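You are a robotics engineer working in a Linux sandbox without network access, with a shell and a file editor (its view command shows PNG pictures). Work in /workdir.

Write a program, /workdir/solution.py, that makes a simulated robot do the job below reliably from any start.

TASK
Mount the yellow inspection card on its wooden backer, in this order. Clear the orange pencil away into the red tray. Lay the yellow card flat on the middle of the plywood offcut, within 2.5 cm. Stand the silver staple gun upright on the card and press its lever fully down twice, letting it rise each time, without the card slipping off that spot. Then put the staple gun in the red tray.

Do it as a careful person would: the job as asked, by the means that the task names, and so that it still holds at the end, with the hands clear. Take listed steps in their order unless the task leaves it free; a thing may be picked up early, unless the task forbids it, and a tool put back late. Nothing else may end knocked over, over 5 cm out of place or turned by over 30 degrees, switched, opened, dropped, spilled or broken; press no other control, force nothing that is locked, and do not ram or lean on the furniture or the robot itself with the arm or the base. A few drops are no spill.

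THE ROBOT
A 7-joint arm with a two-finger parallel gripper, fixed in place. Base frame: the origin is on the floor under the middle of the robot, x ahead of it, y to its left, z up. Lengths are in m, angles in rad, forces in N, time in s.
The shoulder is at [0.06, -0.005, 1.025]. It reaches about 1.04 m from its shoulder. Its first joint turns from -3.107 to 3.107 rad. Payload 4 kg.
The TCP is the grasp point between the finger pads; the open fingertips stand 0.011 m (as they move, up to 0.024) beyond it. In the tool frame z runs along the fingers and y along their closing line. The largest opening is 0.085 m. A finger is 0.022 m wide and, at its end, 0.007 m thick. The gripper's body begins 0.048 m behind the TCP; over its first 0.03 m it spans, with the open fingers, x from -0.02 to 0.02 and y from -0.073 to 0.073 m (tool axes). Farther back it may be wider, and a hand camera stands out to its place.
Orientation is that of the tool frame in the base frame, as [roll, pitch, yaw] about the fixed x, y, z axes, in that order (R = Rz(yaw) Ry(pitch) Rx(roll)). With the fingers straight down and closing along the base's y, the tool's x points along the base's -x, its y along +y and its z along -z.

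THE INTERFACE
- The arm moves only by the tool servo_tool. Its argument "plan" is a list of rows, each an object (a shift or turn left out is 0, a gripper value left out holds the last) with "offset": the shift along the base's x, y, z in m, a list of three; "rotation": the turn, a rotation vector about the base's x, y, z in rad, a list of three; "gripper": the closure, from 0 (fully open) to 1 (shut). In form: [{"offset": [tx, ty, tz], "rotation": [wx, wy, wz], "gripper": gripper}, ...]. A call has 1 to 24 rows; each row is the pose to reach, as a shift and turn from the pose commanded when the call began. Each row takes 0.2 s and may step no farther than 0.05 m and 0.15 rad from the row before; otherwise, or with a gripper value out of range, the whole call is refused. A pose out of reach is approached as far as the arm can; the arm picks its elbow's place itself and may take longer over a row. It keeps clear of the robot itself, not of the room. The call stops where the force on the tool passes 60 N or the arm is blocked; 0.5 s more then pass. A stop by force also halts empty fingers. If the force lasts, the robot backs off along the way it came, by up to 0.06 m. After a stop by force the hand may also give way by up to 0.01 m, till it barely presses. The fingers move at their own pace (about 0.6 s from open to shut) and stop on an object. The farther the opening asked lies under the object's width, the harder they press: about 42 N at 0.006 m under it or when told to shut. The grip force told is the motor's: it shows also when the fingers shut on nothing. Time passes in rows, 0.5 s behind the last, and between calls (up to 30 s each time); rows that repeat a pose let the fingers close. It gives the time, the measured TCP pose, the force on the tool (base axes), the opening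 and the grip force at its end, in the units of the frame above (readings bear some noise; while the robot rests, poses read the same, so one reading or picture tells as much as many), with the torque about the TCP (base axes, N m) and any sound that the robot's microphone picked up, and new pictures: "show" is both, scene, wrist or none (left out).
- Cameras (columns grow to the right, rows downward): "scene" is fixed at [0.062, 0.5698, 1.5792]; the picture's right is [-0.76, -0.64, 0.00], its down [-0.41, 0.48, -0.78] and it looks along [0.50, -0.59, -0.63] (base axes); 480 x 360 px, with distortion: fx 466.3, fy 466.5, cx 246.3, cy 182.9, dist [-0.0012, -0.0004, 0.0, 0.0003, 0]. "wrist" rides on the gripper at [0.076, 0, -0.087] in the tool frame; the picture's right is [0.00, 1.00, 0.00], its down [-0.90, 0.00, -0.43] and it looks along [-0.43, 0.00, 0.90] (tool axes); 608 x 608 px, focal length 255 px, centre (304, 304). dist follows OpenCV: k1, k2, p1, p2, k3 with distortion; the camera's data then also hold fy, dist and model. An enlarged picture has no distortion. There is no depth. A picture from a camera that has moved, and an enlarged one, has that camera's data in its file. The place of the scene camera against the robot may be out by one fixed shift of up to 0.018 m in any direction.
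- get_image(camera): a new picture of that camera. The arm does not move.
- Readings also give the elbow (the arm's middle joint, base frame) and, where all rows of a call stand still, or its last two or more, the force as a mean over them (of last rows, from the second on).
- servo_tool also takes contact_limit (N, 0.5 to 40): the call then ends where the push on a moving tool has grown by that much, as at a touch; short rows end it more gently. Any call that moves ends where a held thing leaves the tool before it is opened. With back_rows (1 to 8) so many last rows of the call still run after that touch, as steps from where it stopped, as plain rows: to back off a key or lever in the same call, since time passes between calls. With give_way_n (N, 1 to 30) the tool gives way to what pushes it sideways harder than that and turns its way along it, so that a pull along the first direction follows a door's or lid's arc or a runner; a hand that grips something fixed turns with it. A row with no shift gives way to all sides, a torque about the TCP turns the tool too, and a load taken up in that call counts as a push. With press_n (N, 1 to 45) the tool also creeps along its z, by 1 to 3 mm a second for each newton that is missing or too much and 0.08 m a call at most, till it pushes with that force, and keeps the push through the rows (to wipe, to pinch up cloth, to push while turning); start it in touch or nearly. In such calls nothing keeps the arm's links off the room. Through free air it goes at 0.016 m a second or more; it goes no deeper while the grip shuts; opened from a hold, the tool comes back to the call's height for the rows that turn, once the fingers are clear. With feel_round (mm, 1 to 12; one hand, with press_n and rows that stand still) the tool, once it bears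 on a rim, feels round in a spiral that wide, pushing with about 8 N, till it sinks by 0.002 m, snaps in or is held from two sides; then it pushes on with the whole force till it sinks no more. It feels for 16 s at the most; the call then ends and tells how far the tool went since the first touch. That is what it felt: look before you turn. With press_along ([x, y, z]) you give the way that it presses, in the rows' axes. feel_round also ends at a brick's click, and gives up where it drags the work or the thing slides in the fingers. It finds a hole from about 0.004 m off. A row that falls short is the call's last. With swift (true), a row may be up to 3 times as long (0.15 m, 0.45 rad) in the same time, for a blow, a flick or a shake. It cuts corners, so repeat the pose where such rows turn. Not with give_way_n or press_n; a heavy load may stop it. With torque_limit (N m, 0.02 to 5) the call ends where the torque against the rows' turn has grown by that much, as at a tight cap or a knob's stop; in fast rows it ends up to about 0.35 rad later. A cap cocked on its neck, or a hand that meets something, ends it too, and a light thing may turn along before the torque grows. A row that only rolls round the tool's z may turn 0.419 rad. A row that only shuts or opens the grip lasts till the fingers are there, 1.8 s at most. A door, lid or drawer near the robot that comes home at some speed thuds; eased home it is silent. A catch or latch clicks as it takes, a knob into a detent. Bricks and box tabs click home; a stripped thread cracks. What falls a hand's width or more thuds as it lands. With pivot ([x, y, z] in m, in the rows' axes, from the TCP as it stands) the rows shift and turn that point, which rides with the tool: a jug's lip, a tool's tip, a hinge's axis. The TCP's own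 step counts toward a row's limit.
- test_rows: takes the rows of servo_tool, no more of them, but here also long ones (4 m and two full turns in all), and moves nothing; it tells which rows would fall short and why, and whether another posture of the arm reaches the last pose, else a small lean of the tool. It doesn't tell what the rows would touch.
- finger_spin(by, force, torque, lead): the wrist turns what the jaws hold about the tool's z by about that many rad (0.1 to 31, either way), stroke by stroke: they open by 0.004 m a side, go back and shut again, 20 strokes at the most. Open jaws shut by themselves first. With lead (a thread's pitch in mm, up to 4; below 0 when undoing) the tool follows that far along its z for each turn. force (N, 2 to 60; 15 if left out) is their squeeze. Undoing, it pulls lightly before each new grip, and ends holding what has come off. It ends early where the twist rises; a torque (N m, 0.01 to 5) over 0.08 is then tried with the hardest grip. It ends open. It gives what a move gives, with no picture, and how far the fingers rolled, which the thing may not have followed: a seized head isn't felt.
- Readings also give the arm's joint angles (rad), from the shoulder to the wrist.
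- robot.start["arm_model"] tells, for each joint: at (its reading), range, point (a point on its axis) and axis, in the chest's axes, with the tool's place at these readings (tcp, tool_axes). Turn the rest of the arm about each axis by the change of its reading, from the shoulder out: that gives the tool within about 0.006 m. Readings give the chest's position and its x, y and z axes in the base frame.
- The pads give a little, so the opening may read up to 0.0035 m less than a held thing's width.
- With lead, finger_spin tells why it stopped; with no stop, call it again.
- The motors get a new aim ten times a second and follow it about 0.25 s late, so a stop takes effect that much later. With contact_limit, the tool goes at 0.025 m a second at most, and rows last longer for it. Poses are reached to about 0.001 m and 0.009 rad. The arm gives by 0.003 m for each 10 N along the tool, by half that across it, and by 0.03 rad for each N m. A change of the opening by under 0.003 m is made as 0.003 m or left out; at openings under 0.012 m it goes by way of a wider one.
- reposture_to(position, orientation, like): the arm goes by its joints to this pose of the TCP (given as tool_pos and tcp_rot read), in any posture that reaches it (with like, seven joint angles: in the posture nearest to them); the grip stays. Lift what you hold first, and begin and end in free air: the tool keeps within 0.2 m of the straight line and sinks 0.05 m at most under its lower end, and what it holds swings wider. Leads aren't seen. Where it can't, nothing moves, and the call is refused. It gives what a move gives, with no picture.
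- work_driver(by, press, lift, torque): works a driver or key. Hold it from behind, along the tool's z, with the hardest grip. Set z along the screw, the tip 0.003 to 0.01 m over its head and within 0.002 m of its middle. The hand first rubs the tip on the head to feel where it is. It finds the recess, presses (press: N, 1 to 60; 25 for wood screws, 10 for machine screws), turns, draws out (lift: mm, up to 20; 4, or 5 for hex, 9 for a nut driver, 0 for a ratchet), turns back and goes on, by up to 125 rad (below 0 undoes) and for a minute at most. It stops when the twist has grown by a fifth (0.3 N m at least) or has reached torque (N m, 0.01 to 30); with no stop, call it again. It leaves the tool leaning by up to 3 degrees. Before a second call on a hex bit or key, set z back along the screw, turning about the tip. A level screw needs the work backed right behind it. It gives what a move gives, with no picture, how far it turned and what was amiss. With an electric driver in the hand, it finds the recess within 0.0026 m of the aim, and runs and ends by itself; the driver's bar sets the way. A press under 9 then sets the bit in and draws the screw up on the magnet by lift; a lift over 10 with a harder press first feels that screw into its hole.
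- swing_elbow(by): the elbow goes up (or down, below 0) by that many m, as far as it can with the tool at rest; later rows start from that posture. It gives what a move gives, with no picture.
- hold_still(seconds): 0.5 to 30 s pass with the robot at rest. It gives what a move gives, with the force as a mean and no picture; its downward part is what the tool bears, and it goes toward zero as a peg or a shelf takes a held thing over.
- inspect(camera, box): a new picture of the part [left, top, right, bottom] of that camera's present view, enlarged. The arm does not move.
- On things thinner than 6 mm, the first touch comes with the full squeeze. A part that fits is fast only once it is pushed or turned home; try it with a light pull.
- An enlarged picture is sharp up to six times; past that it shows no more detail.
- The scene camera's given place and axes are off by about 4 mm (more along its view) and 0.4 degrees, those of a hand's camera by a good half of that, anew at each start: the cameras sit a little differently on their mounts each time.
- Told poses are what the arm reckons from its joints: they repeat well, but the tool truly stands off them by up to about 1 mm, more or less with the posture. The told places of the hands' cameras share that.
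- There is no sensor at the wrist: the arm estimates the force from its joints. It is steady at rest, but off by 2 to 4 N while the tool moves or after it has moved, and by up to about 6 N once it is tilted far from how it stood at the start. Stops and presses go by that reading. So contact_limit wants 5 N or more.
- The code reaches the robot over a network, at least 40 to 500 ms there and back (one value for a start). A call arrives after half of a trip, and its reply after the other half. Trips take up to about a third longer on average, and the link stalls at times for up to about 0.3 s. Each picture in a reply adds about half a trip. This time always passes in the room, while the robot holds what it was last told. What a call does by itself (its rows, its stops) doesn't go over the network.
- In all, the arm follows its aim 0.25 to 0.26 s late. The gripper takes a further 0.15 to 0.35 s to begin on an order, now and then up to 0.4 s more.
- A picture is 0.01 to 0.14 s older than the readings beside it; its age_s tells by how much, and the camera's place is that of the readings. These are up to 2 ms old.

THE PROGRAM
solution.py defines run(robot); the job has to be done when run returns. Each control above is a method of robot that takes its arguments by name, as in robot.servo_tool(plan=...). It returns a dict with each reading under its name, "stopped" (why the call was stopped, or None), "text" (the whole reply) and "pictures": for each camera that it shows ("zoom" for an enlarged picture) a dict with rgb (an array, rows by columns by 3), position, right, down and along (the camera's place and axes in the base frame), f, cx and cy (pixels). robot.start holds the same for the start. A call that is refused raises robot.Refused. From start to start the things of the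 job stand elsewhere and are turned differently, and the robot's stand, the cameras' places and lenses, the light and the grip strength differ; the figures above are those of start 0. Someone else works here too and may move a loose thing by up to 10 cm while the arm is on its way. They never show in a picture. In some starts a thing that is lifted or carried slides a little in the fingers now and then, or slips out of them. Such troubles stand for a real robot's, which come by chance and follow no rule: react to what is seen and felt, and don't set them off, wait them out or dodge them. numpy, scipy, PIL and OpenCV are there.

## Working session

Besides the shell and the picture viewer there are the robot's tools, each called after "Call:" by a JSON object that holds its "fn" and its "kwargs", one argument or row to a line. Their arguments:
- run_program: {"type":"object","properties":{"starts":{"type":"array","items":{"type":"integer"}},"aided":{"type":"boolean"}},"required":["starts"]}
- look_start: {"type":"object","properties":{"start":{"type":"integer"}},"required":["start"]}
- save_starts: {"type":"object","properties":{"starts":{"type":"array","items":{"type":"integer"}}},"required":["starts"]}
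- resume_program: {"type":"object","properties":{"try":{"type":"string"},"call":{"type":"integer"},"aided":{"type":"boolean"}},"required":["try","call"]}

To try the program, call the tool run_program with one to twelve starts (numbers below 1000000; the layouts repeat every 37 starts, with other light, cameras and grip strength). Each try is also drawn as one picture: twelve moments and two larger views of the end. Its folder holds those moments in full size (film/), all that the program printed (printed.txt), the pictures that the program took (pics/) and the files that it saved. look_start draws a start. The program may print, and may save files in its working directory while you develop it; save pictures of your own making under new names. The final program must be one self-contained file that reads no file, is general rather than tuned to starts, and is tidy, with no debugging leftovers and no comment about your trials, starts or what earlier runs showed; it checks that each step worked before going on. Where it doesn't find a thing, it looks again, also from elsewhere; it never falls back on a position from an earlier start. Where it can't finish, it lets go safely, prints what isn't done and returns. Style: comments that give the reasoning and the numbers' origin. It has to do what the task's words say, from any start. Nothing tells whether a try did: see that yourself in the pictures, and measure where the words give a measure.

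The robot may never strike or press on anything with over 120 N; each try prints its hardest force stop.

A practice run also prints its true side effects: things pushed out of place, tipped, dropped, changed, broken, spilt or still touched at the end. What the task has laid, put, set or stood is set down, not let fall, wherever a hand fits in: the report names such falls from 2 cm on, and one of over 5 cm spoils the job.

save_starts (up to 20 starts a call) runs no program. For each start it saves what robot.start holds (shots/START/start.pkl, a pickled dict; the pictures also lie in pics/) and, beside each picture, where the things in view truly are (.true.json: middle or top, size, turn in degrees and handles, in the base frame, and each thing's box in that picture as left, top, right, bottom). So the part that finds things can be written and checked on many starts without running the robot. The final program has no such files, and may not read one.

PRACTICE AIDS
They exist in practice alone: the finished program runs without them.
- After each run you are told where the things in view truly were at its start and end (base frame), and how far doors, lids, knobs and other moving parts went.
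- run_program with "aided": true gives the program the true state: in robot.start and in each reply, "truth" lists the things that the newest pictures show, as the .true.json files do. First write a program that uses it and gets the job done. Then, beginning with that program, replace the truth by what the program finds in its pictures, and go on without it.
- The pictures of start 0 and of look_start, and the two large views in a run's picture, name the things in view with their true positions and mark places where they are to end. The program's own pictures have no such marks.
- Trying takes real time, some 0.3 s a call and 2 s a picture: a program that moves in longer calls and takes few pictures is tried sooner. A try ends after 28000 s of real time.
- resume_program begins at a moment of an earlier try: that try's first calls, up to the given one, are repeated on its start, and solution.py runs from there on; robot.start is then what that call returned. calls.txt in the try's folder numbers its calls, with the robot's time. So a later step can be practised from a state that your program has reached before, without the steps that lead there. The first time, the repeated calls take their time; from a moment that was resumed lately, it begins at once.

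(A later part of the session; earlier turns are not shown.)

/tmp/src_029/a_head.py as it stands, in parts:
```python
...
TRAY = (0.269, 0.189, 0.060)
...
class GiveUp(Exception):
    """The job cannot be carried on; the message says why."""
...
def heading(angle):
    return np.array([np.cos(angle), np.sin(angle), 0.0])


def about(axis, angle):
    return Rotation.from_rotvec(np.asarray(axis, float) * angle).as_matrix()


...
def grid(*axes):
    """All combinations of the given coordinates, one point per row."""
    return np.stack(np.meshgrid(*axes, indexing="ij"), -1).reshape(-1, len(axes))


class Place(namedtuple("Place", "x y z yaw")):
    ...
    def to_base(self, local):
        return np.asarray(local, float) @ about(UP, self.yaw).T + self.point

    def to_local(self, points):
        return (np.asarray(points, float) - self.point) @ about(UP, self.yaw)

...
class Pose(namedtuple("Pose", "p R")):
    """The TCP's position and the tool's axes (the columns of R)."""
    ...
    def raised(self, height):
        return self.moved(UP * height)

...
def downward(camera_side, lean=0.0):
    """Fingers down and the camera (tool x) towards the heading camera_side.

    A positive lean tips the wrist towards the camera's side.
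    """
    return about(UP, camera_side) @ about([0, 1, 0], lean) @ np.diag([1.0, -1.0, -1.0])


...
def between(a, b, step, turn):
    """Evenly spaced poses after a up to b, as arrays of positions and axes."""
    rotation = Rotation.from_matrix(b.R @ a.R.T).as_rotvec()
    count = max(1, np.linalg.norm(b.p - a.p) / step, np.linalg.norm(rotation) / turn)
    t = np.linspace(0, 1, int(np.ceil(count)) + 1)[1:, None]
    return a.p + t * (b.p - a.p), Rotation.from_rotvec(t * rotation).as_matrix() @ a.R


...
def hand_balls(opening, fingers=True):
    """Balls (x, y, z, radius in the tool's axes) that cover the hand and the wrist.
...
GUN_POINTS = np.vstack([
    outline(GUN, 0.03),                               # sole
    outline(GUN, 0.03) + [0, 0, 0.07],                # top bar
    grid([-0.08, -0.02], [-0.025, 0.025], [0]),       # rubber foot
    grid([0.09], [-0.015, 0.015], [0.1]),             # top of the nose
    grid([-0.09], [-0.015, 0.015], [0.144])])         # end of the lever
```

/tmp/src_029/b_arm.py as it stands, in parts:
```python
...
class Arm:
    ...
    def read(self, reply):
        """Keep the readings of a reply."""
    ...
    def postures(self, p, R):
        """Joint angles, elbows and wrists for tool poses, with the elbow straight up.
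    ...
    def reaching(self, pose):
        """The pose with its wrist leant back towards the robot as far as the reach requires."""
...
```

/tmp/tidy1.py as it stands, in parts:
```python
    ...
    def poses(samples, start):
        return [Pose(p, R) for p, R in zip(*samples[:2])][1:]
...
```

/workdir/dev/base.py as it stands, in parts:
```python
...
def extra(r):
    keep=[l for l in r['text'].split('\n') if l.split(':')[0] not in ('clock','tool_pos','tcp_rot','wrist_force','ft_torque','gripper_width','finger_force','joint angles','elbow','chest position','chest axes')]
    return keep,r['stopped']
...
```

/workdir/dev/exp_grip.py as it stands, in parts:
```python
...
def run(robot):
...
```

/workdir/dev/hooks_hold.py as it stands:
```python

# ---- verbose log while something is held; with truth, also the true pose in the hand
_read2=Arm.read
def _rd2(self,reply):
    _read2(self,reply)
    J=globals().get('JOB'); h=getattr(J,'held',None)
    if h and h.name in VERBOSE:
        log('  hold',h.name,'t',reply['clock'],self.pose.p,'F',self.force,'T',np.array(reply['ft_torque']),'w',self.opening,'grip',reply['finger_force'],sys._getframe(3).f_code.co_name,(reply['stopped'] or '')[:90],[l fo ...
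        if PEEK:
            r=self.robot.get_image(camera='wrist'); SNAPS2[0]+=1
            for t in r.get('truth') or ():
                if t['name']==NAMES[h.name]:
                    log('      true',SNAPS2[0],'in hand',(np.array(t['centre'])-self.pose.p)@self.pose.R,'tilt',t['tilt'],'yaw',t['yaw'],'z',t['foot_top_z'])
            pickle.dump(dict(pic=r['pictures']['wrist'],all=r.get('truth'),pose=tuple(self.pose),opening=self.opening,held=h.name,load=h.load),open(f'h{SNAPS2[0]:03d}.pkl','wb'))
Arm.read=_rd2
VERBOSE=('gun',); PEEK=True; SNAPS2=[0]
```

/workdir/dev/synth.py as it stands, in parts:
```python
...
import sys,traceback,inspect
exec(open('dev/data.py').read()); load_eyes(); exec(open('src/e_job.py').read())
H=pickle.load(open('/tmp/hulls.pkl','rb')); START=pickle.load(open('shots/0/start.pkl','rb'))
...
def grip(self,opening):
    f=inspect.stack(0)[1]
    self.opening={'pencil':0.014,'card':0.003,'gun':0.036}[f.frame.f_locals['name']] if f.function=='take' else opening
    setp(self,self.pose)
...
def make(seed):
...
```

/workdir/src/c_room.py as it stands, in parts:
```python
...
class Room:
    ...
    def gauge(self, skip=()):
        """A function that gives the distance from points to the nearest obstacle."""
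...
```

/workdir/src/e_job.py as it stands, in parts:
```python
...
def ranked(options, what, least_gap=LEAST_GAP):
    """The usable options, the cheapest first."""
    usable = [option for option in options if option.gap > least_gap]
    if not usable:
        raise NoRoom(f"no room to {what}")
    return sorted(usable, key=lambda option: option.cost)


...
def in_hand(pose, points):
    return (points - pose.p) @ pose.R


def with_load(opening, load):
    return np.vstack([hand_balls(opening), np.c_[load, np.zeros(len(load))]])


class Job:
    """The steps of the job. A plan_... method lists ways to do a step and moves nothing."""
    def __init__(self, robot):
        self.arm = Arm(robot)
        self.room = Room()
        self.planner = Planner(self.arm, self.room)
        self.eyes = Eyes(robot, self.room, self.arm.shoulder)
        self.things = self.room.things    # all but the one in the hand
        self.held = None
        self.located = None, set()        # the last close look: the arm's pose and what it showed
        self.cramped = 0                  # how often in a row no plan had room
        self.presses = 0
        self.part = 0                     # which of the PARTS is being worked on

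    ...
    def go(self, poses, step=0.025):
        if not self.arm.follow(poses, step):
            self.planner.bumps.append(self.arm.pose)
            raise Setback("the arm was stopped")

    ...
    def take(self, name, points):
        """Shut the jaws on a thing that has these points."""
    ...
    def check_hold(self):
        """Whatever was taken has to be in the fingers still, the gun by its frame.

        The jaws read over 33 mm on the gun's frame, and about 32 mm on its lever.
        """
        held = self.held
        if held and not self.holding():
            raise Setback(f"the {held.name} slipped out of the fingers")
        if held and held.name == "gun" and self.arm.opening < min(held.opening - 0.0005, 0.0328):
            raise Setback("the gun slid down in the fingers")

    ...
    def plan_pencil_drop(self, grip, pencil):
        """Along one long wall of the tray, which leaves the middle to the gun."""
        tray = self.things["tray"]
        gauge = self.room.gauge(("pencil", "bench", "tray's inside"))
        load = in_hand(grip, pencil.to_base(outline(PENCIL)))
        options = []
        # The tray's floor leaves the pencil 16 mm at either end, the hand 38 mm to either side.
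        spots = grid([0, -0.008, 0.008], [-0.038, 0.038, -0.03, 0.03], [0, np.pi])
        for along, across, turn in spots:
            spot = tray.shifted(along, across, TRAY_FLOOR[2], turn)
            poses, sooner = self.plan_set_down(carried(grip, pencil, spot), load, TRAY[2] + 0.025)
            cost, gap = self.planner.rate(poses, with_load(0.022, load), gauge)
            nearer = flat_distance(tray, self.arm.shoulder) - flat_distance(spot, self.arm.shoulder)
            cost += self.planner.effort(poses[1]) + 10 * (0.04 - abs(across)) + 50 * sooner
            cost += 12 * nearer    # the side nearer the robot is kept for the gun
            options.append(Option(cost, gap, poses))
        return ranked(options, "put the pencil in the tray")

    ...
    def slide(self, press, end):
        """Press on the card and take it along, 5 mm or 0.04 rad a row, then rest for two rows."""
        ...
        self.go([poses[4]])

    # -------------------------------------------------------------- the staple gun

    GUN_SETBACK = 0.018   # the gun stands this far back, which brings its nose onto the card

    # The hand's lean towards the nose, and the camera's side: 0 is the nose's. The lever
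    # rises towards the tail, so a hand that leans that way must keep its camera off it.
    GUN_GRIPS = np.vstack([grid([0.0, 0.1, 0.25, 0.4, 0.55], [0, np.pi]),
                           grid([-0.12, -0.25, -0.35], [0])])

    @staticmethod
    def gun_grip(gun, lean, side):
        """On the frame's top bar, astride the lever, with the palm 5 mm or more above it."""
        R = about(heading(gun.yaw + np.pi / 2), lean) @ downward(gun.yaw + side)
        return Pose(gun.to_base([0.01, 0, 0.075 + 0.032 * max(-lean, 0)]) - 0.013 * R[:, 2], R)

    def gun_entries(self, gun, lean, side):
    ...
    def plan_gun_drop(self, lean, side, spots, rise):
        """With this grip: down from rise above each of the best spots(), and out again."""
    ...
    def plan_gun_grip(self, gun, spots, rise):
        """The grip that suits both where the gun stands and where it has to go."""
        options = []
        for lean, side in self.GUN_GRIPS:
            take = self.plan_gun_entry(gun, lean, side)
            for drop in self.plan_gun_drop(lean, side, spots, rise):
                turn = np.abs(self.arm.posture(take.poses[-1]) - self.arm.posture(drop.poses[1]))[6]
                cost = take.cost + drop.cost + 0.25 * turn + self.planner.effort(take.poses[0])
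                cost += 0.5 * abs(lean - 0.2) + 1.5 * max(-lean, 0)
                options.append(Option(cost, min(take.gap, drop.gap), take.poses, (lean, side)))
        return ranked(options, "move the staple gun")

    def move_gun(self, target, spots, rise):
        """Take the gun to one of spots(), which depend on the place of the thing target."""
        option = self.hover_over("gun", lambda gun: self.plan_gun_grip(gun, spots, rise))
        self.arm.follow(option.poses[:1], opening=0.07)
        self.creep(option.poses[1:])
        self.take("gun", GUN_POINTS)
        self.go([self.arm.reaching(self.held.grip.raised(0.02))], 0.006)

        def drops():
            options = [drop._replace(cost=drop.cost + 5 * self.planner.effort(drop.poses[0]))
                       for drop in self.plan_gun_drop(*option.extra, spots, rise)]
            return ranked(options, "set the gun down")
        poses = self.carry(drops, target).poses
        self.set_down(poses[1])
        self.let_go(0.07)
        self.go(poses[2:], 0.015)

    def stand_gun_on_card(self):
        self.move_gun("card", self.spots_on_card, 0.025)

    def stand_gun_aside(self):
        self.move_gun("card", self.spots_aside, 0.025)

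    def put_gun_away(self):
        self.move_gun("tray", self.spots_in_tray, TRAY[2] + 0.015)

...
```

```bash
cd /workdir; sed -n 1,260p src/d_eyes.py
```

```text
# ------------------------------------------------------------------ seeing

CAMERA = np.array([0.076, 0.0, -0.087])    # the wrist camera's place in the tool's axes

# The left half of the open hand in the wrist picture, with 6 pixels to spare.
# However far the jaws shut, they stay under row 325.
OPEN_HAND = np.array([(0, 462), (38, 424), (78, 424), (122, 414), (144, 390), (184, 341),
                      (213, 339), (221, 378), (200, 440), (204, 492), (230, 481), (304, 481),
                      (304, 608), (0, 608)])
ABOVE_HAND = 325


def slab(length, width, heights, radius=0.0):
    """The corners of a level slab whose upright edges may be rounded."""
    return np.array([np.sign(heading(a)) * [length / 2 - radius, width / 2 - radius, 0]
                     + radius * heading(a) + h * UP
                     for a in np.radians(np.arange(15, 360, 30)) for h in heights])


LEVER_TOP = np.array([[u, side, h] for u, h in (LEVER_FRONT, LEVER_REAR)
                      for side in (-0.0157, 0.0157)])

# What is looked for of each thing: the corners of a convex body of one colour.
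BODIES = {
    "tray": np.vstack([slab(*TRAY[:2], (TRAY[2],), 0.018), slab(0.251, 0.165, (0.0,), 0.012)]),
    "plywood": slab(*PLYWOOD[:2], (PLYWOOD[2],)),
    "card": slab(*CARD[:2], (CARD[2],)),
    "pencil": slab(0.154, PENCIL[1], (0.002, PENCIL[2] - 0.001)),
    "gun": np.vstack([LEVER_TOP, LEVER_TOP - [0.002, 0, 0.008]])}


def ramp(values, zero, one):
    return np.clip((values - zero) / (one - zero), 0, 1)


def grown(mask, pixels):
    return cv2.dilate(mask.astype(np.uint8), np.ones((2 * pixels + 1,) * 2, np.uint8)) > 0


def wood_tones(tones):
    """The bench's tones: the commonest brown, where deeper ones count more than the floor's."""
    warm, yellow, _ = tones.T
    brown = (abs(warm - yellow) < 0.25) * np.exp(4 * np.minimum(warm + yellow, 1.3))
    steps = np.arange(0.2, 0.8, 0.02)
    counts = np.histogram2d(warm, yellow, (steps, steps), weights=brown)[0]
    counts = ndimage.gaussian_filter(counts, 1.5)
    peak = steps[list(np.unravel_index(counts.argmax(), counts.shape))] + 0.01
    weights = np.exp(-(((tones[:, :2] - peak) / 0.08) ** 2).sum(1)) + 1e-12
    return (weights @ tones / weights.sum()).astype(np.float32)


class View:
    """One wrist picture: where points appear in it, and how much each pixel is like each thing."""

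    def __init__(self, picture, held=None):
        self.position = np.array(picture["position"])
        self.axes = np.array([picture[axis] for axis in ("right", "down", "along")])
        self.f, self.centre = picture["f"], np.array([picture["cx"], picture["cy"]]) - 0.5
        # The logit undoes the camera's tone curve. Light and colour cast then only add
        # to the tones, so they drop out against the bench's own tones.
        self.rgb = rgb = cv2.GaussianBlur(picture["rgb"].astype(np.float32), (0, 0), 0.7)
        red, green, blue = np.moveaxis(np.log((rgb + 4) / (320 - rgb)), -1, 0)
        tones = np.dstack([red - green, green - blue, green])
        warm, yellow, light = np.moveaxis(tones - wood_tones(tones[::4, ::4].reshape(-1, 3)), -1, 0)
        # Measured (warm, yellow): card (-0.12, 0.45), lever (0.15, 0.47), pencil (0.75, 0.2),
        # tray (0.9, -0.2), floor (-0.2, -0.25). Each limit lies midway between two of these.
        amber, orange = warm - 0.2 * (yellow - 0.45), yellow - 0.15 * warm
        self.like = like = {
            "card": (ramp(yellow - 0.3 * warm, 0.12, 0.28) * ramp(yellow, 0.0, 0.1)
                     * ramp(amber, 0.07, -0.01)),
            "gun": (ramp(yellow, 0.12, 0.26) * ramp(amber, -0.01, 0.07)
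                    * ramp(yellow - warm, -0.2, -0.05)),
            "tray": ramp(warm, 0.3, 0.55) * ramp(warm - yellow, 0.55, 0.8),
            "wood": ramp(abs(yellow), 0.26, 0.16) * ramp(abs(yellow - warm), 0.3, 0.2),
            "warm": np.clip(warm + yellow, -0.6, 0.0)}
        # The pencil is told from the tray by the tray's own tone, which is -0.33 as a
        # rule and -0.2 at most. Where red meets yellow or brown, the blur leaves a thin
        # orange line, which is wiped out.
        orange -= min(np.median(np.r_[orange[like["tray"] > 0.5], np.full(2000, -0.33)]), -0.2)
        like["pencil"] = cv2.morphologyEx(
            ramp(warm, 0.25, 0.45) * ramp(orange, 0.13, 0.29) * ramp(warm - yellow, 0.1, 0.25),
            cv2.MORPH_OPEN, np.ones((3, 3)))
        # The plywood has the bench's colour, but is about 0.3 lighter. NaN means hidden.
        like["plywood"] = np.where(grown(like["wood"] < 0.3, 1), np.nan, light / 0.3)
        # The lever's blurred rim has the card's tone.
        like["card"][grown(cv2.blur(like["gun"], (5, 5)) > 0.7, 4)] = np.nan
        # Tools are grey or dark red and darker than the bench; their bits are thin lines.
        self.dark = (yellow < -0.22) & (light < -0.1) & (like["tray"] < 0.3)
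        self.lines, self.thick_lines = (
            np.abs(rgb - cv2.medianBlur(picture["rgb"], size)).max(-1) > 0.13 * (rgb.max(-1) + 40)
            for size in (11, 31))

        self.hidden = np.zeros(green.shape, np.uint8)
        if held is None:
            cv2.fillPoly(self.hidden, [OPEN_HAND, OPEN_HAND * [-1, 1] + [green.shape[1], 0]], 1)
        else:
            self.hidden[ABOVE_HAND:] = 1
            self.hidden |= grown(self.silhouette(held), 6)
        for image in like.values():
            image[self.hidden > 0] = np.nan

    def depth(self, points):
        return np.maximum((points - self.position) @ self.axes[2], 0.01)

    def project(self, points):
        across = (points - self.position) @ self.axes[:2].T
        return self.centre + self.f * across / self.depth(points)[..., None]

    def silhouette(self, points):
        """The pixels covered by the convex body with these corners."""
        hull = cv2.convexHull(np.round(self.project(points)).astype(np.int32))
        return cv2.fillConvexPoly(np.zeros(self.rgb.shape[:2], np.uint8), hull, 1) > 0

    @staticmethod
    def sample(image, pixels):
        """The image at a table of pixel positions; NaN outside it."""
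        return cv2.remap(image, pixels.astype(np.float32), None, cv2.INTER_LINEAR,
                         borderValue=(np.nan,) * 3)

    def above(self, name, points):
        """The likeness to a thing at a table of points."""
        return self.sample(self.like[name], self.project(points))

    def edges(self, name, place, reach):
        """Look for the thing's border within reach of where it would be.

        Returns 100 points of the border in the thing's axes, the border's normals in the
        picture, the pixels found (NaN for none) and which of the points are in sight.
        """
        body = BODIES[name]
        corners = self.project(place.to_base(body))
        ring = cv2.convexHull(corners.astype(np.float32), returnPoints=False)[:, 0]
        ring = np.append(ring, ring[0])
        marks = np.cumsum(np.r_[0, np.linalg.norm(np.diff(body[ring], axis=0), axis=1)])
        at = (np.arange(100) + 0.5) / 100 * marks[-1]
        points = np.column_stack([np.interp(at, marks, column) for column in body[ring].T])
        sides = np.diff(corners[ring], axis=0)[np.searchsorted(marks, at) - 1]
        normals = sides[:, ::-1] * [1, -1] / (np.linalg.norm(sides, axis=1)[:, None] + 1e-9)
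        pixels = self.project(place.to_base(points))
        span = int(np.clip(reach * self.f / self.depth(place.to_base(body)).mean(), 3, 40))
        steps = np.arange(-span - 1.5, span + 2, 0.5)
        across = pixels[:, None] + steps[:, None] * normals[:, None]
        profile, colours = self.sample(self.like[name], across), self.sample(self.rgb, across)
        drop, steps = profile[:, :-6] - profile[:, 6:], steps[3:-3]
        in_sight = np.isfinite(drop[:, abs(steps) <= 1]).all(1)
        drop = np.maximum(np.nan_to_num(drop), 0)
        best = np.argmax(drop * (1 - 0.4 * (steps / span) ** 2), axis=1)
        # The likeness tells which edge it is; the plain colours tell exactly where.
        change = np.nan_to_num(((colours[:, 1:-5] - colours[:, 5:-1]) ** 2).sum(-1))
        weight = change * (abs(steps - steps[best, None]) <= 2.5) + 1e-9
        found = pixels + normals * ((weight @ steps) / weight.sum(1))[:, None]
        found[drop[np.arange(100), best] < 0.3] = np.nan
        return points, normals, found, in_sight


# share: the part of the border in sight that the picture confirms; count: how many
# points of it that is; doubt: by how much the place could be off, given those points.
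Fit = namedtuple("Fit", "place share count doubt")


def fit_border(name, views, place, reaches, z_doubt):
    """Move a thing till its border lies on the pictures' edges, looking ever more narrowly.

    This is least squares on x, y, z and yaw, held loosely to the first guess, in which
    points count less the farther they miss.
    """
    start = np.array(place)
    slack = np.array([0.03, 0.03, z_doubt, 0.3])
    for reach in reaches:
        seen = [(view, *view.edges(name, place, reach)) for view in views]

        def misses(values):
            at = Place(*values)
            return np.concatenate([((view.project(at.to_base(points)) - found) * normals).sum(1)
                                   for view, points, normals, found, _ in seen])
        values = np.array(place)
        for scale in reach * np.array([600, 400, 300, 200]) + 0.5:
            miss = misses(values)
            slopes = np.nan_to_num([(misses(values + 1e-4 * unit) - miss) / 1e-4
                                    for unit in np.eye(4)]).T
            weights = np.nan_to_num(1 / (1 + (miss / scale) ** 2) ** 2)
            # Neighbouring points err alike, so ten of them count as one measurement.
            firmness = 0.1 * slopes.T @ (weights[:, None] * slopes) + np.diag(slack ** -2)
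            pull = 0.1 * slopes.T @ (weights * np.nan_to_num(miss)) + (values - start) / slack ** 2
            values = values - np.linalg.solve(firmness, pull)
        place = Place(*values)
    points, in_sight = (np.concatenate([item[i] for item in seen]) for i in (1, 4))
    # The short ends alone fix the place lengthwise, so their few points count for more.
    size = np.ptp(BODIES[name], axis=0)[:2]
    at_end = np.argmax(abs(points[:, :2] - BODIES[name][:, :2].mean(0)) / size, axis=1) == 0
    worth = in_sight * np.where(at_end, np.sqrt(size[0] / size[1]), 1)
    leeway = np.repeat([1 + 0.0008 * view.f / view.depth(place.to_base(BODIES[name])).mean()
                        for view in views], 100)
    count = worth @ np.nan_to_num(1 / (1 + (misses(values) / leeway) ** 2))
    doubt = np.sqrt(np.diag(np.linalg.inv(firmness)) @ [1, 1, 0, 0.05 ** 2])
    return Fit(place, count / (worth.sum() + 5), count, doubt)


def level_table(xs, ys):
    return grid(xs, ys, [0.0]).reshape(len(xs), len(ys), 3)


def plane(middle, reach, cell):
    """A square table of level points round a point."""
    steps = cell * np.arange(-(reach // cell), reach // cell + 1)
    return middle + level_table(steps, steps)


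def guesses(name, views, middle, reach, count):
    """The likeliest Places for a thing within reach of the point middle.

    The pictures are redrawn as seen from above. For every place and turn, the edges
    that face the right way are summed along the four sides of the thing's outline.
    """
    cell, body = 0.005, BODIES[name]
    half = np.ptp(body, axis=0)[:2] / 2
    top = body[body[:, 2] >= np.median(body[:, 2]), 2].mean()
    points = plane(middle, reach + half[1], cell)
    slopes = np.array([np.gradient(view.above(name, points + top * UP)) for view in views])
    seen = np.isfinite(slopes).all(1).sum(0)
    slopes = np.nan_to_num(slopes)
    window = plane(np.zeros(3), np.hypot(*half) + 3 * cell, cell)
    yaws = np.radians(np.arange(0, 180, 5))
    scores = np.zeros((len(yaws), *seen.shape), np.float32)
    for score, yaw in zip(scores, yaws):
        for quarter in range(4):
            side = Place(0, 0, 0, yaw + quarter * np.pi / 2)
            out, along, _ = np.moveaxis(side.to_local(window), -1, 0)
            half_out, half_along = np.roll(half, quarter)
            line = np.exp(-((out - half_out) / 0.006) ** 2) * (abs(along) < half_along)
            cos, sin = heading(side.yaw)[:2].astype(np.float32)
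            drop = ramp(-cos * slopes[:, 0] - sin * slopes[:, 1], 0.15, 0.45).sum(0) / (seen + 0.5)
            score += cv2.filter2D(drop.astype(np.float32), -1, line)
    turns, best = yaws[np.argmax(scores, 0)], np.max(scores, 0)
    for _ in range(count):
        peak = np.unravel_index(best.argmax(), best.shape)
        yield Place(*points[peak], turns[peak])
        best[np.linalg.norm(points - points[peak], axis=-1) < 0.025] = -np.inf


def bench_height(views, middle):
    """The level at which the pictures agree best on where the card is."""
    levels = middle[2] + np.arange(-0.40, 0.10, 0.01)
    agreement = []
    for level in levels:
        points = plane(np.r_[middle[:2], level], 1.1, 0.01)
        cards = np.nan_to_num([view.above("card", points) for view in views])
        agreement.append((cards.sum(0) ** 2 - (cards ** 2).sum(0)).sum() / (cards.sum() + 1))
    return levels[np.argmax(agreement)]


def warmth(views, points):
    """How warm the colour is at a table of points: the floor is greyer than the bench."""
    seen = np.array([view.above("warm", points) for view in views])
    return np.ma.masked_invalid(seen).mean(0)


def rough_edge(views, card, shoulder):
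    """The longest edge of the bench within 0.25 m of the card, and its end by the robot."""
    best = -np.inf, None
```

```bash
cd /workdir; grep -h "^felt card" runs/03[0-4]*/log.txt runs/02[5-9]*/log.txt | awk '{printf "%.1f ", ($6-0.88)*1000}'; echo; grep -h -A1 "move_gun/hover_over" runs/03*/log.txt runs/02[5-9]*/log.txt | grep "gun ok" | awk '{z=$0; sub(/.*ok \[ */,"",z); split(z,a,/[] ]+/); h=a[3]; printf "%.1f ", (h>0.89? h-0.901: h-0.88)*1000}'; grep -n "def level_under" -A22 src/d_eyes.py; grep -n "def felt" -A22 src/d_eyes.py
```

```text
0.5 0.7 0.4 1.4 1.3 0.7 0.7 0.2 0.6 0.5 0.6 0.8 1.1 0.5 1.5 0.3 0.9 -0.8 0.6 0.8 0.7 -0.1 1.0 0.9 0.6 0.7 0.8 0.6 1.6 1.6 0.8 0.5 0.5 0.6 0.7 -0.4 1.3 1.2 0.7 0.8 0.5 1.5 0.5 0.5 1.6 1.3 1.7 -0.5 0.8 0.7 -0.1 0.7 1.6 0.9 1.1 0.8 0.6 0.6 -0.6 0.7 0.4 1.0 0.4 0.3 0.5 0.7 1.6 1.4 0.9 0.3 0.5 -0.9 0.7 -0.1 0.9 0.6 0.5 0.6 0.4 -0.8 1.2 1.3 0.6 0.5 0.9 1.1 1.1 0.7 1.3 1.2 0.8 -0.5 0.7 0.9 0.7 -1.5 0.5 0.6 
0.7 0.7 0.4 0.4 1.3 1.3 0.7 0.7 0.2 0.2 0.5 0.5 0.8 0.8 1.1 1.1 0.5 0.5 1.5 1.5 0.3 0.3 0.9 0.9 0.6 0.6 0.7 0.7 0.5 1.3 1.3 1.3 1.3 1.3 1.0 1.0 1.0 1.3 1.3 1.3 1.3 1.0 1.0 0.9 0.9 0.7 0.7 0.6 0.6 1.6 1.6 0.8 0.8 0.5 0.5 0.7 0.7 -0.4 -0.4 1.2 1.2 0.8 0.8 0.5 0.5 1.5 1.5 0.5 0.5 1.3 1.3 1.7 1.7 0.8 0.8 -0.1 -0.1 0.7 0.7 1.6 1.6 0.8 0.8 0.6 0.6 0.7 0.7 0.9 1.0 1.0 0.5 0.5 0.7 0.7 0.7 0.9 0.9 0.6 0.5 0.5 0.6 0.7 0.7 0.8 0.9 0.9 0.6 0.6 0.6 0.6 -0.8 -0.8 1.3 1.3 0.5 0.5 0.9 0.9 1.1 1.1 0.7 0.7 1.2 1.2 0.8 0.8 0.7 0.7 0.7 0.7 -1.5 -1.5 0.6 0.6 405:    def level_under(self, name, point):
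406-        """The height of what a thing at this point would rest on."""
407-        room = self.room
408-        if name not in ("tray", "plywood"):
409-            if room.over("tray", point):
410-                return room.top + TRAY_FLOOR[2]
411-            if room.over("plywood", point):
412-                return room.top + PLYWOOD[2] + CARD[2] * (name == "gun")
413-        return room.top
414-
415-    def best_fit(self, name, views, starts):
416-        """Fit the thing from each of these places, and prefer the one where it was."""
417-        known = self.room.things.get(name)
418-        if name == "gun":    # the same lever with the nose at its other end
419-            starts = starts + [start.shifted(LEVER_FRONT[0] + LEVER_REAR[0], turn=np.pi)
420-                               for start in starts]
421-        rated = []
422-        for start in starts:
423-            place = fit_border(name, views, start, (0.025, 0.012, 0.006), 0.015).place
424-            # The apparent size gives the height to 7 mm; what is well above that lies on something.
425-            level = self.level_under(name, place.point)
426-            resting = place.z < level + 0.011
427-            z = level if resting else place.z
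505:    def felt(self, name, point):
506-        """A thing was felt to rest at this point, which corrects the bench's height."""
507-        room = self.room
508-        error = point[2] + 0.001 - self.level_under(name, point)    # the arm gives by 1 mm
509-        if abs(error) > self.top_doubt:
510-            return
511-        self.top_doubt = 0.005
512-        room.top += error
513-        room.edge = room.edge.shifted(up=error)
514-        for other, place in room.things.items():
515-            room.things[other] = place.shifted(up=error)
516-
```

```bash
cd /workdir; python3 - <<'E'
s=open('src/e_job.py').read()
def rep(a,b):
    global s
    assert s.count(a)==1,a
    s=s.replace(a,b)
rep('''grid([0.0, 0.1, 0.25, 0.4, 0.55], [0, np.pi]),
                           grid([-0.12, -0.25, -0.35], [0])])''','''grid([0.0, 0.1, 0.25, 0.4], [0, np.pi]),
                           grid([-0.12, -0.25, -0.35], [0])])''')
rep('''        """On the frame's top bar, astride the lever, with the palm 5 mm or more above it."""
        R = about(heading(gun.yaw + np.pi / 2), lean) @ downward(gun.yaw + side)
        return Pose(gun.to_base([0.01, 0, 0.075 + 0.032 * max(-lean, 0)]) - 0.013 * R[:, 2], R)
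''','''        """On the frame's top bar, astride the lever, which catches the gun should it slide.

        Over 36 mm behind the TCP the lever wedges the knuckles apart, and the gun swings
        in a weak grip. So a hand that isn't square to the lever (a lean of 0.2) stays
        higher. Its tips shift against the lean, to keep the hold over the gun's weight.
        """
        R = about(heading(gun.yaw + np.pi / 2), lean) @ downward(gun.yaw + side)
        pads = gun.to_base([0.011 - 0.03 * lean, 0, 0.074 + 0.02 * abs(lean - 0.2)])
        return Pose(pads - 0.013 * R[:, 2], R)
''')
rep('''                cost += 0.5 * abs(lean - 0.2) + 1.5 * max(-lean, 0)
''','''                cost += abs(lean - 0.15) + 1.5 * max(-lean, 0) + self.gun_grips[spots, lean]
''')
rep('''        self.take("gun", GUN_POINTS)
        self.go([self.arm.reaching(self.held.grip.raised(0.02))], 0.006)
''','''        self.take("gun", GUN_POINTS)
        self.gun_grips[spots, option.extra[0]] += 1
        self.go([self.arm.reaching(self.held.grip.raised(0.03))], 0.006)
''')
rep('''        self.presses = 0
        self.part = 0 ''','''        self.gun_grips = Counter()        # the grips used so far; a second try takes another
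        self.presses = 0
        self.part = 0 ''')
rep('self.spots_on_card, 0.025)','self.spots_on_card, 0.03)')
rep('self.spots_aside, 0.025)','self.spots_aside, 0.03)')
rep('TRAY[2] + 0.015)','TRAY[2] + 0.025)')
rep('''        The jaws read over 33 mm on the gun's frame, and about 32 mm on its lever.
''','''        The jaws read 32.5 mm or more on the gun's frame, and 1 mm less on its lever.
''')
rep('min(held.opening - 0.0005, 0.0328)','min(held.opening - 0.0008, 0.0328)')
open('src/e_job.py','w').write(s)
E
(python3 dev/synth.py 'range(3700,3719)' > /tmp/s1.txt &  python3 dev/synth.py 'range(3719,3737)' > /tmp/s2.txt; wait); cat /tmp/s1.txt /tmp/s2.txt | cut -c1-14,78-200
```

```text
3700 ok PeCcGlay 0.606  0.279   -3 gap 4 ('hover_over', 'T') [] 27s
3701 ok PeCcGlay 0.571  0.297 -174 gap -2 ('hover_over', 'T') [] 27s
3702 ok PeCcGlay 0.497  0.251   -3 gap 15 ('route', 'P') [] 24s
3703 ok PeCcGlay 0.504  0.240    7 gap 11 ('route', 'G') [] 24s
3704 ok PeCcGlay 0.559  0.290    8 gap 2 ('hover_over', 'T') [] 24s
3705 ok PeCcGlay 0.479  0.289    7 gap -10 ('hover_over', 'G') [] 26s
3706 ok PeCcGlay 0.653  0.267   -6 gap 12 ('hover_over', 'T') [] 21s
3707 ok PeCcGlay 0.455  0.265 -149 gap 17 ('hover_over', 'T') [] 17s
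3708 ok PeCcGlay 0.466  0.281   -7 gap 3 ('route', 'G') [] 20s
3709 ok PeCcGlay 0.590  0.250    0 gap 16 ('route', 'P') [] 17s
3710 ok PeCcGlay 0.544  0.274   -2 gap 8 ('hover_over', 'T') [] 20s
3711 ok PeCcGlay 0.517  0.296  175 gap 2 ('hover_over', 'T') [] 22s
3712 ok PeCcGlay 0.634  0.276    1 gap 6 ('hover_over', 'T') [] 21s
3713 ok PeCcGlay 0.590  0.250    0 gap 19 ('route', 'P') [] 27s
3714 ok PeCcGlay 0.721  0.293 -174 gap -2 ('hover_over', 'T') [] 22s
3715 ok PeCcGlay 0.612  0.284  175 gap -3 ('hover_over', 'T') [] 25s
3716 ok PeCcGlay 0.590  0.250    0 gap 19 ('route', 'P') [] 24s
3717 ok PeCcGlay 0.431  0.286    1 gap 23 ('route', 'P') [] 22s
3718 ok PeCcGlay 0.487  0.282 -175 gap 23 ('hover_over', 'T') [] 19s
3719 ok PeCcGlay 0.590  0.250    0 gap 19 ('route', 'P') [] 19s
3720 ok PeCcGlay 0.485  0.268  168 gap 16 ('hover_over', 'T') [] 17s
3721 ok PeCcGlay 0.590  0.250    0 gap 24 ('hover_over', 'T') [] 25s
3722 ok PeCcGlay 0.581  0.273 -174 gap 12 ('hover_over', 'T') [] 24s
3723 ok PeCcGlay 0.659  0.291  179 gap -1 ('hover_over', 'T') [] 15s
3724 ok PeCcGlay 0.524  0.237    0 gap 24 ('route', 'T') [] 17s
3725 ok PeCcGlay 0.592  0.280  -15 gap 9 ('hover_over', 'T') [] 24s
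3726 ok PeCcGlay 0.513  0.256 -175 gap 14 ('route', 'P') [] 23s
3727 ok PeCcGlay 0.526  0.243 -180 gap 23 ('route', 'P') [] 23s
3728 ok PeCcGlay 0.513  0.258 -165 gap 21 ('hover_over', 'T') [] 22s
3729 ok PeCcGlay 0.712  0.278   -3 gap 4 ('hover_over', 'T') [] 16s
3730 ok PeCcGlay 0.674  0.279    7 gap 7 ('hover_over', 'T') [] 19s
3731 ok PeCcGlay 0.657  0.268    6 gap 10 ('hover_over', 'G') [] 29s
3732 ok PeCcGlay 0.590  0.250    0 gap 15 ('route', 'P') [] 30s
3733 ok PeCcGlay 0.590  0.250    0 gap 7 ('route', 'G') [] 22s
3734 ok PeCcGlay 0.590  0.250    0 gap 18 ('route', 'P') [] 15s
3735 ok PeCcGlay 0.570  0.276  -12 gap 11 ('hover_over', 'T') [] 19s
3736 ok PeCcGlay 0.791  0.267  175 gap -7 ('hover_over', 'T') [] 22s
```

```bash
cd /workdir; cat > dev/t_lean2.py <<'E'
"""What is tight in the gun's move to the tray."""
import sys; args=sys.argv[1:]; sys.argv=sys.argv[:1]
exec(open('dev/synth.py').read())
def why(job,poses,balls,skip):
    arm=job.arm; g=job.room.gauge(skip)
    legs=[(poses[0].p[None],poses[0].R[None])]+[between(a,b,0.015,0.15) for a,b in zip(poses,poses[1:])]
    p,R=(np.concatenate(x) for x in zip(*legs)); q,el,wr=arm.postures(p,R)
    hand=p[:,None]+balls[:,:3]@R.transpose(0,2,1); links=el[:,None]+np.linspace(0,.8,5)[:,None]*(wr-el)[:,None]
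    a=g(hand)-balls[:,3]; b=g(links)-0.05
    if a.min()<b.min():
        i,j=np.unravel_index(a.argmin(),a.shape); return f'ball {balls[j].round(3)} at {hand[i,j].round(3)} gap {a.min()*1000:.0f} s{i}/{len(p)} q7 {q[i,6]:.2f}'
    i,j=np.unravel_index(b.argmin(),b.shape); return f'link {j} at {links[i,j].round(3)} gap {b.min()*1000:.0f}'
_pg=Job.put_gun_away
def pg(job):
    T=job.things; rise=TRAY[2]+0.025; skip=("gun","bench","card","plywood","pencil","tray's inside")
    _print('tray',np.round(T['tray'],3),'pencil',T['tray'].to_local(T['pencil'].point).round(3),'gun',np.round(T['gun'],3))
    best={}
    for x in job.plan_gun_grip(T['gun'],job.spots_in_tray,rise): best.setdefault(tuple(np.round(x.extra,2)),x)
    for k,x in list(best.items())[:5]:
        d=ranked(job.plan_gun_drop(*x.extra,job.spots_in_tray,rise),'')[0]
        lv=job.gun_grip(d.extra,*x.extra); load=in_hand(lv,d.extra.to_base(GUN_POINTS))
        _print('  ',k,f'{x.cost:.1f}/{x.gap*1000:.0f} drop {d.cost:.1f}/{d.gap*1000:.0f}',T['tray'].to_local(d.extra.point).round(3)[:2],'| down',why(job,d.poses[:2],with_load(0.035,load),skip),'| out',why(job,d.poses[1:],hand_balls(0.07),skip))
    raise GiveUp('')
Job.put_gun_away=pg
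for seed in eval(args[0]):
    job,txt=make(seed); _print(seed)
    try: job.run()
    except GiveUp: pass
E
(python3 dev/t_lean2.py '[3711,3701,3715]' > /tmp/l1.txt &  python3 dev/t_lean2.py '[3704,3736,3714]' > /tmp/l2.txt; wait); cat /tmp/l1.txt /tmp/l2.txt | sed 's/np.float64//g'
```

```text
3711
tray [0.517 0.296 0.881 3.054] pencil [-0.     0.03   0.004] gun [ 0.427 -0.002  0.902 -1.955]
   ((0.4), (0.0)) 5.8/2 drop 4.6/2 [ 0.012 -0.01 ] | down ball [-0.007  0.038 -0.028  0.011] at [0.501 0.345 1.088] gap 8 s0/7 q7 2.15 | out ball [-0.007  0.055 -0.035  0.011] at [0.5   0.363 1.009] gap 2 s0/8 q7 2.04
   ((0.25), (0.0)) 6.5/-1 drop 5.4/-1 [ 0.012 -0.01 ] | down ball [-0.007  0.047 -0.055  0.011] at [0.496 0.355 1.112] gap 6 s0/7 q7 2.29 | out ball [-0.007  0.055 -0.035  0.011] at [0.502 0.363 1.007] gap -1 s0/11 q7 2.24
   ((0.4), (3.14)) 7.4/0 drop 6.4/0 [ 0.012 -0.01 ] | down ball [ 0.064 -0.028 -0.152  0.026] at [0.504 0.335 1.224] gap 0 s0/7 q7 -0.99 | out ball [ 0.064 -0.028 -0.152  0.026] at [0.504 0.335 1.139] gap 0 s0/11 q7 -1.10
   ((0.25), (3.14)) 7.5/-1 drop 6.7/-1 [ 0.012 -0.01 ] | down ball [ 0.064 -0.028 -0.152  0.026] at [0.526 0.333 1.22 ] gap 1 s0/7 q7 -0.85 | out ball [ 0.007 -0.055 -0.035  0.011] at [0.502 0.363 1.007] gap -1 s0/11 q7 -0.90
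   ((0.1), (0.0)) 8.0/-4 drop 6.8/-4 [ 0.012 -0.02 ] | down ball [-0.007  0.038 -0.028  0.011] at [0.505 0.355 1.087] gap -2 s0/7 q7 2.38 | out ball [-0.007  0.055 -0.035  0.011] at [0.506 0.372 1.008] gap -4 s0/11 q7 2.36
3701
tray [ 0.797 -0.071  0.881  1.676] pencil [-0.     0.03   0.004] gun [ 0.464  0.087  0.902 -0.384]
   ((0.25), (0.0)) 9.4/-2 drop 8.7/-2 [ 0.012 -0.01 ] | down ball [-0.062  0.025  0.106  0.   ] at [ 0.864 -0.137  0.991] gap -2 s0/7 q7 1.60 | out ball [-0.007  0.055 -0.035  0.011] at [ 0.851 -0.043  1.022] gap 0 s0/11 q7 1.61
   ((0.4), (0.0)) 9.8/-2 drop 8.9/-2 [ 0.012 -0.01 ] | down ball [-0.042  0.025  0.116  0.   ] at [ 0.865 -0.137  0.991] gap -2 s0/7 q7 1.51 | out ball [-0.007  0.055 -0.035  0.011] at [ 0.851 -0.041  1.023] gap 0 s0/11 q7 1.52
   ((-0.35), (0.0)) 9.9/-2 drop 8.7/-2 [ 0.012 -0.01 ] | down ball [ 0.035 -0.015  0.116  0.   ] at [ 0.861 -0.149  0.992] gap 2 s0/7 q7 -1.58 | out ball [ 0.007 -0.055 -0.035  0.011] at [ 0.854 -0.063  1.033] gap -2 s0/7 q7 -1.54
   ((0.25), (3.14)) 10.0/-2 drop 8.7/-2 [ 0.012 -0.01 ] | down ball [ 0.062 -0.025  0.106  0.   ] at [ 0.864 -0.137  0.991] gap -2 s0/7 q7 -1.54 | out ball [ 0.007 -0.055 -0.035  0.011] at [ 0.851 -0.043  1.022] gap 0 s0/11 q7 -1.53
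   ((0.4), (3.14)) 10.5/-2 drop 8.9/-2 [ 0.012 -0.01 ] | down ball [ 0.042 -0.025  0.116  0.   ] at [ 0.865 -0.137  0.991] gap -2 s0/7 q7 -1.63 | out ball [ 0.007 -0.055 -0.035  0.011] at [ 0.851 -0.041  1.023] gap 0 s0/11 q7 -1.62
3715
tray [0.612 0.284 0.881 3.054] pencil [-0.     0.03   0.004] gun [ 0.413 -0.036  0.902  1.187]
   ((0.0), (0.0)) 7.9/-3 drop 7.3/-3 [-0.012 -0.01 ] | down ball [-0.007 -0.053 -0.077  0.012] at [0.633 0.345 1.053] gap 1 s6/7 q7 -0.56 | out ball [-0.007 -0.058 -0.061  0.011] at [0.634 0.35  1.037] gap -3 s0/11 q7 -0.56
   ((0.1), (0.0)) 8.2/-4 drop 7.7/-4 [ 0.   -0.01] | down ball [ 0.     0.    -0.309  0.047] at [0.626 0.276 1.368] gap -0 s0/7 q7 -0.55 | out ball [-0.007 -0.058 -0.061  0.011] at [0.626 0.351 1.035] gap -4 s0/8 q7 -0.55
   ((-0.12), (0.0)) 8.6/-3 drop 7.6/-3 [-0.012 -0.01 ] | down ball [-0.007 -0.053 -0.077  0.012] at [0.626 0.346 1.139] gap 1 s0/7 q7 -0.58 | out ball [-0.007 -0.058 -0.061  0.011] at [0.629 0.351 1.038] gap -3 s0/11 q7 -0.60
   ((0.0), (3.14)) 8.7/-3 drop 7.3/-3 [-0.012 -0.01 ] | down ball [ 0.007  0.053 -0.077  0.012] at [0.633 0.345 1.053] gap 1 s6/7 q7 2.59 | out ball [ 0.007  0.058 -0.061  0.011] at [0.634 0.35  1.037] gap -3 s0/11 q7 2.59
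   ((0.1), (3.14)) 9.0/-4 drop 7.7/-4 [ 0.   -0.01] | down ball [ 0.     0.    -0.309  0.047] at [0.626 0.276 1.368] gap -0 s0/7 q7 2.59 | out ball [ 0.007  0.058 -0.061  0.011] at [0.626 0.351 1.035] gap -4 s0/8 q7 2.59
3704
tray [0.559 0.24  0.881 0.14 ] pencil [ 0.    -0.03   0.004] gun [ 0.427 -0.052  0.902  4.328]
   ((0.4), (3.14)) 5.8/2 drop 4.8/2 [-0.012  0.01 ] | down ball [ 0.007 -0.053 -0.077  0.012] at [0.511 0.297 1.133] gap 7 s0/7 q7 -0.51 | out ball [ 0.007 -0.058 -0.061  0.011] at [0.517 0.303 1.033] gap 2 s0/11 q7 -0.59
   ((0.25), (3.14)) 6.0/1 drop 5.3/1 [-0.012  0.01 ] | down ball [ 0.007 -0.053 -0.077  0.012] at [0.52  0.298 1.134] gap 6 s0/7 q7 -0.42 | out ball [ 0.007 -0.058 -0.061  0.011] at [0.523 0.304 1.033] gap 1 s0/11 q7 -0.45
   ((0.4), (0.0)) 6.1/2 drop 4.8/2 [-0.012  0.01 ] | down ball [-0.007  0.053 -0.077  0.012] at [0.511 0.297 1.133] gap 7 s0/7 q7 2.63 | out ball [-0.007  0.058 -0.061  0.011] at [0.517 0.303 1.033] gap 2 s0/11 q7 2.55
   ((0.1), (3.14)) 6.4/-0 drop 5.8/-0 [-0.012  0.01 ] | down ball [ 0.007 -0.053 -0.077  0.012] at [0.528 0.299 1.136] gap 4 s0/7 q7 -0.36 | out ball [ 0.007 -0.058 -0.061  0.011] at [0.529 0.305 1.034] gap -0 s0/11 q7 -0.37
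   ((0.25), (0.0)) 6.5/1 drop 5.3/1 [-0.012  0.01 ] | down ball [-0.007  0.053 -0.077  0.012] at [0.52  0.298 1.134] gap 6 s0/7 q7 2.72 | out ball [-0.007  0.058 -0.061  0.011] at [0.523 0.304 1.033] gap 1 s0/11 q7 2.69
3736
tray [0.791 0.217 0.881 3.054] pencil [ 0.    -0.03   0.004] gun [ 0.427 -0.052  0.902 -1.955]
   ((0.4), (3.14)) 5.5/-7 drop 4.5/-7 [0.012 0.02 ] | down ball [ 0.     0.    -0.309  0.047] at [0.653 0.209 1.345] gap -7 s0/7 q7 -0.43 | out ball [ 0.007  0.056 -0.084  0.012] at [0.729 0.146 1.08 ] gap 21 s2/8 q7 -0.49
   ((0.4), (0.0)) 5.8/-7 drop 4.5/-7 [0.012 0.02 ] | down ball [ 0.     0.    -0.309  0.047] at [0.653 0.209 1.345] gap -7 s0/7 q7 2.71 | out ball [-0.007 -0.056 -0.084  0.012] at [0.729 0.146 1.08 ] gap 21 s2/8 q7 2.66
   ((0.25), (3.14)) 8.3/-12 drop 7.6/-12 [-0.    0.01] | down ball [ 0.     0.    -0.309  0.047] at [0.668 0.203 1.346] gap -12 s0/7 q7 -0.41 | out ball [ 0.007  0.056 -0.084  0.012] at [0.763 0.153 1.057] gap 10 s0/11 q7 -0.41
   ((0.25), (0.0)) 8.8/-12 drop 7.6/-12 [-0.    0.01] | down ball [ 0.     0.    -0.309  0.047] at [0.668 0.203 1.346] gap -12 s0/7 q7 2.73 | out ball [-0.007 -0.056 -0.084  0.012] at [0.763 0.153 1.057] gap 10 s0/11 q7 2.73
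   ((-0.35), (0.0)) 10.5/-8 drop 9.0/-8 [-0.012  0.01 ] | down ball [ 0.     0.    -0.309  0.047] at [0.67  0.202 1.342] gap -8 s0/7 q7 -0.42 | out ball [ 0.007  0.056 -0.084  0.012] at [0.789 0.15  1.066] gap -2 s0/11 q7 -0.42
3714
tray [ 0.721  0.343  0.882 -3.037] pencil [-0.     0.03   0.004] gun [0.413 0.014 0.903 1.187]
   ((0.0), (0.0)) 9.2/-2 drop 8.6/-2 [ 0.012 -0.01 ] | down ball [-0.007  0.053 -0.077  0.012] at [0.686 0.397 1.07 ] gap 4 s6/7 q7 2.74 | out ball [-0.007  0.058 -0.061  0.011] at [0.688 0.404 1.054] gap -2 s0/7 q7 2.74
   ((0.1), (0.0)) 9.2/-4 drop 8.7/-4 [ 0.012 -0.01 ] | down ball [-0.007  0.053 -0.077  0.012] at [0.686 0.399 1.061] gap 1 s6/7 q7 2.73 | out ball [-0.007  0.058 -0.061  0.011] at [0.688 0.406 1.045] gap -4 s0/7 q7 2.73
   ((0.0), (3.14)) 9.3/-2 drop 8.6/-2 [ 0.012 -0.01 ] | down ball [ 0.007 -0.053 -0.077  0.012] at [0.686 0.397 1.07 ] gap 4 s6/7 q7 -0.40 | out ball [ 0.007 -0.058 -0.061  0.011] at [0.688 0.404 1.054] gap -2 s0/7 q7 -0.40
   ((0.1), (3.14)) 9.3/-4 drop 8.7/-4 [ 0.012 -0.01 ] | down ball [ 0.007 -0.053 -0.077  0.012] at [0.686 0.399 1.061] gap 1 s6/7 q7 -0.42 | out ball [ 0.007 -0.058 -0.061  0.011] at [0.688 0.406 1.045] gap -4 s0/7 q7 -0.42
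   ((0.4), (0.0)) 9.5/-6 drop 8.7/-6 [ 0.012 -0.01 ] | down ball [-0.007  0.053 -0.077  0.012] at [0.675 0.401 1.134] gap -1 s0/7 q7 2.66 | out ball [-0.007  0.058 -0.061  0.011] at [0.681 0.407 1.034] gap -6 s0/11 q7 2.61
```

```bash
cd /workdir; sed -i 's/self.spots_in_tray, TRAY\[2\] + 0.025)/self.spots_in_tray, TRAY[2] + 0.015)/' src/e_job.py; grep -n "spots_in_tray, T" src/e_job.py; dev/build.sh dev; cat dev/hooks_hold.py >> solution.py; sed -i 's/PEEK=True/PEEK=True/' solution.py; python3 -m py_compile solution.py
```

```text
747:        self.move_gun("tray", self.spots_in_tray, TRAY[2] + 0.015)
```

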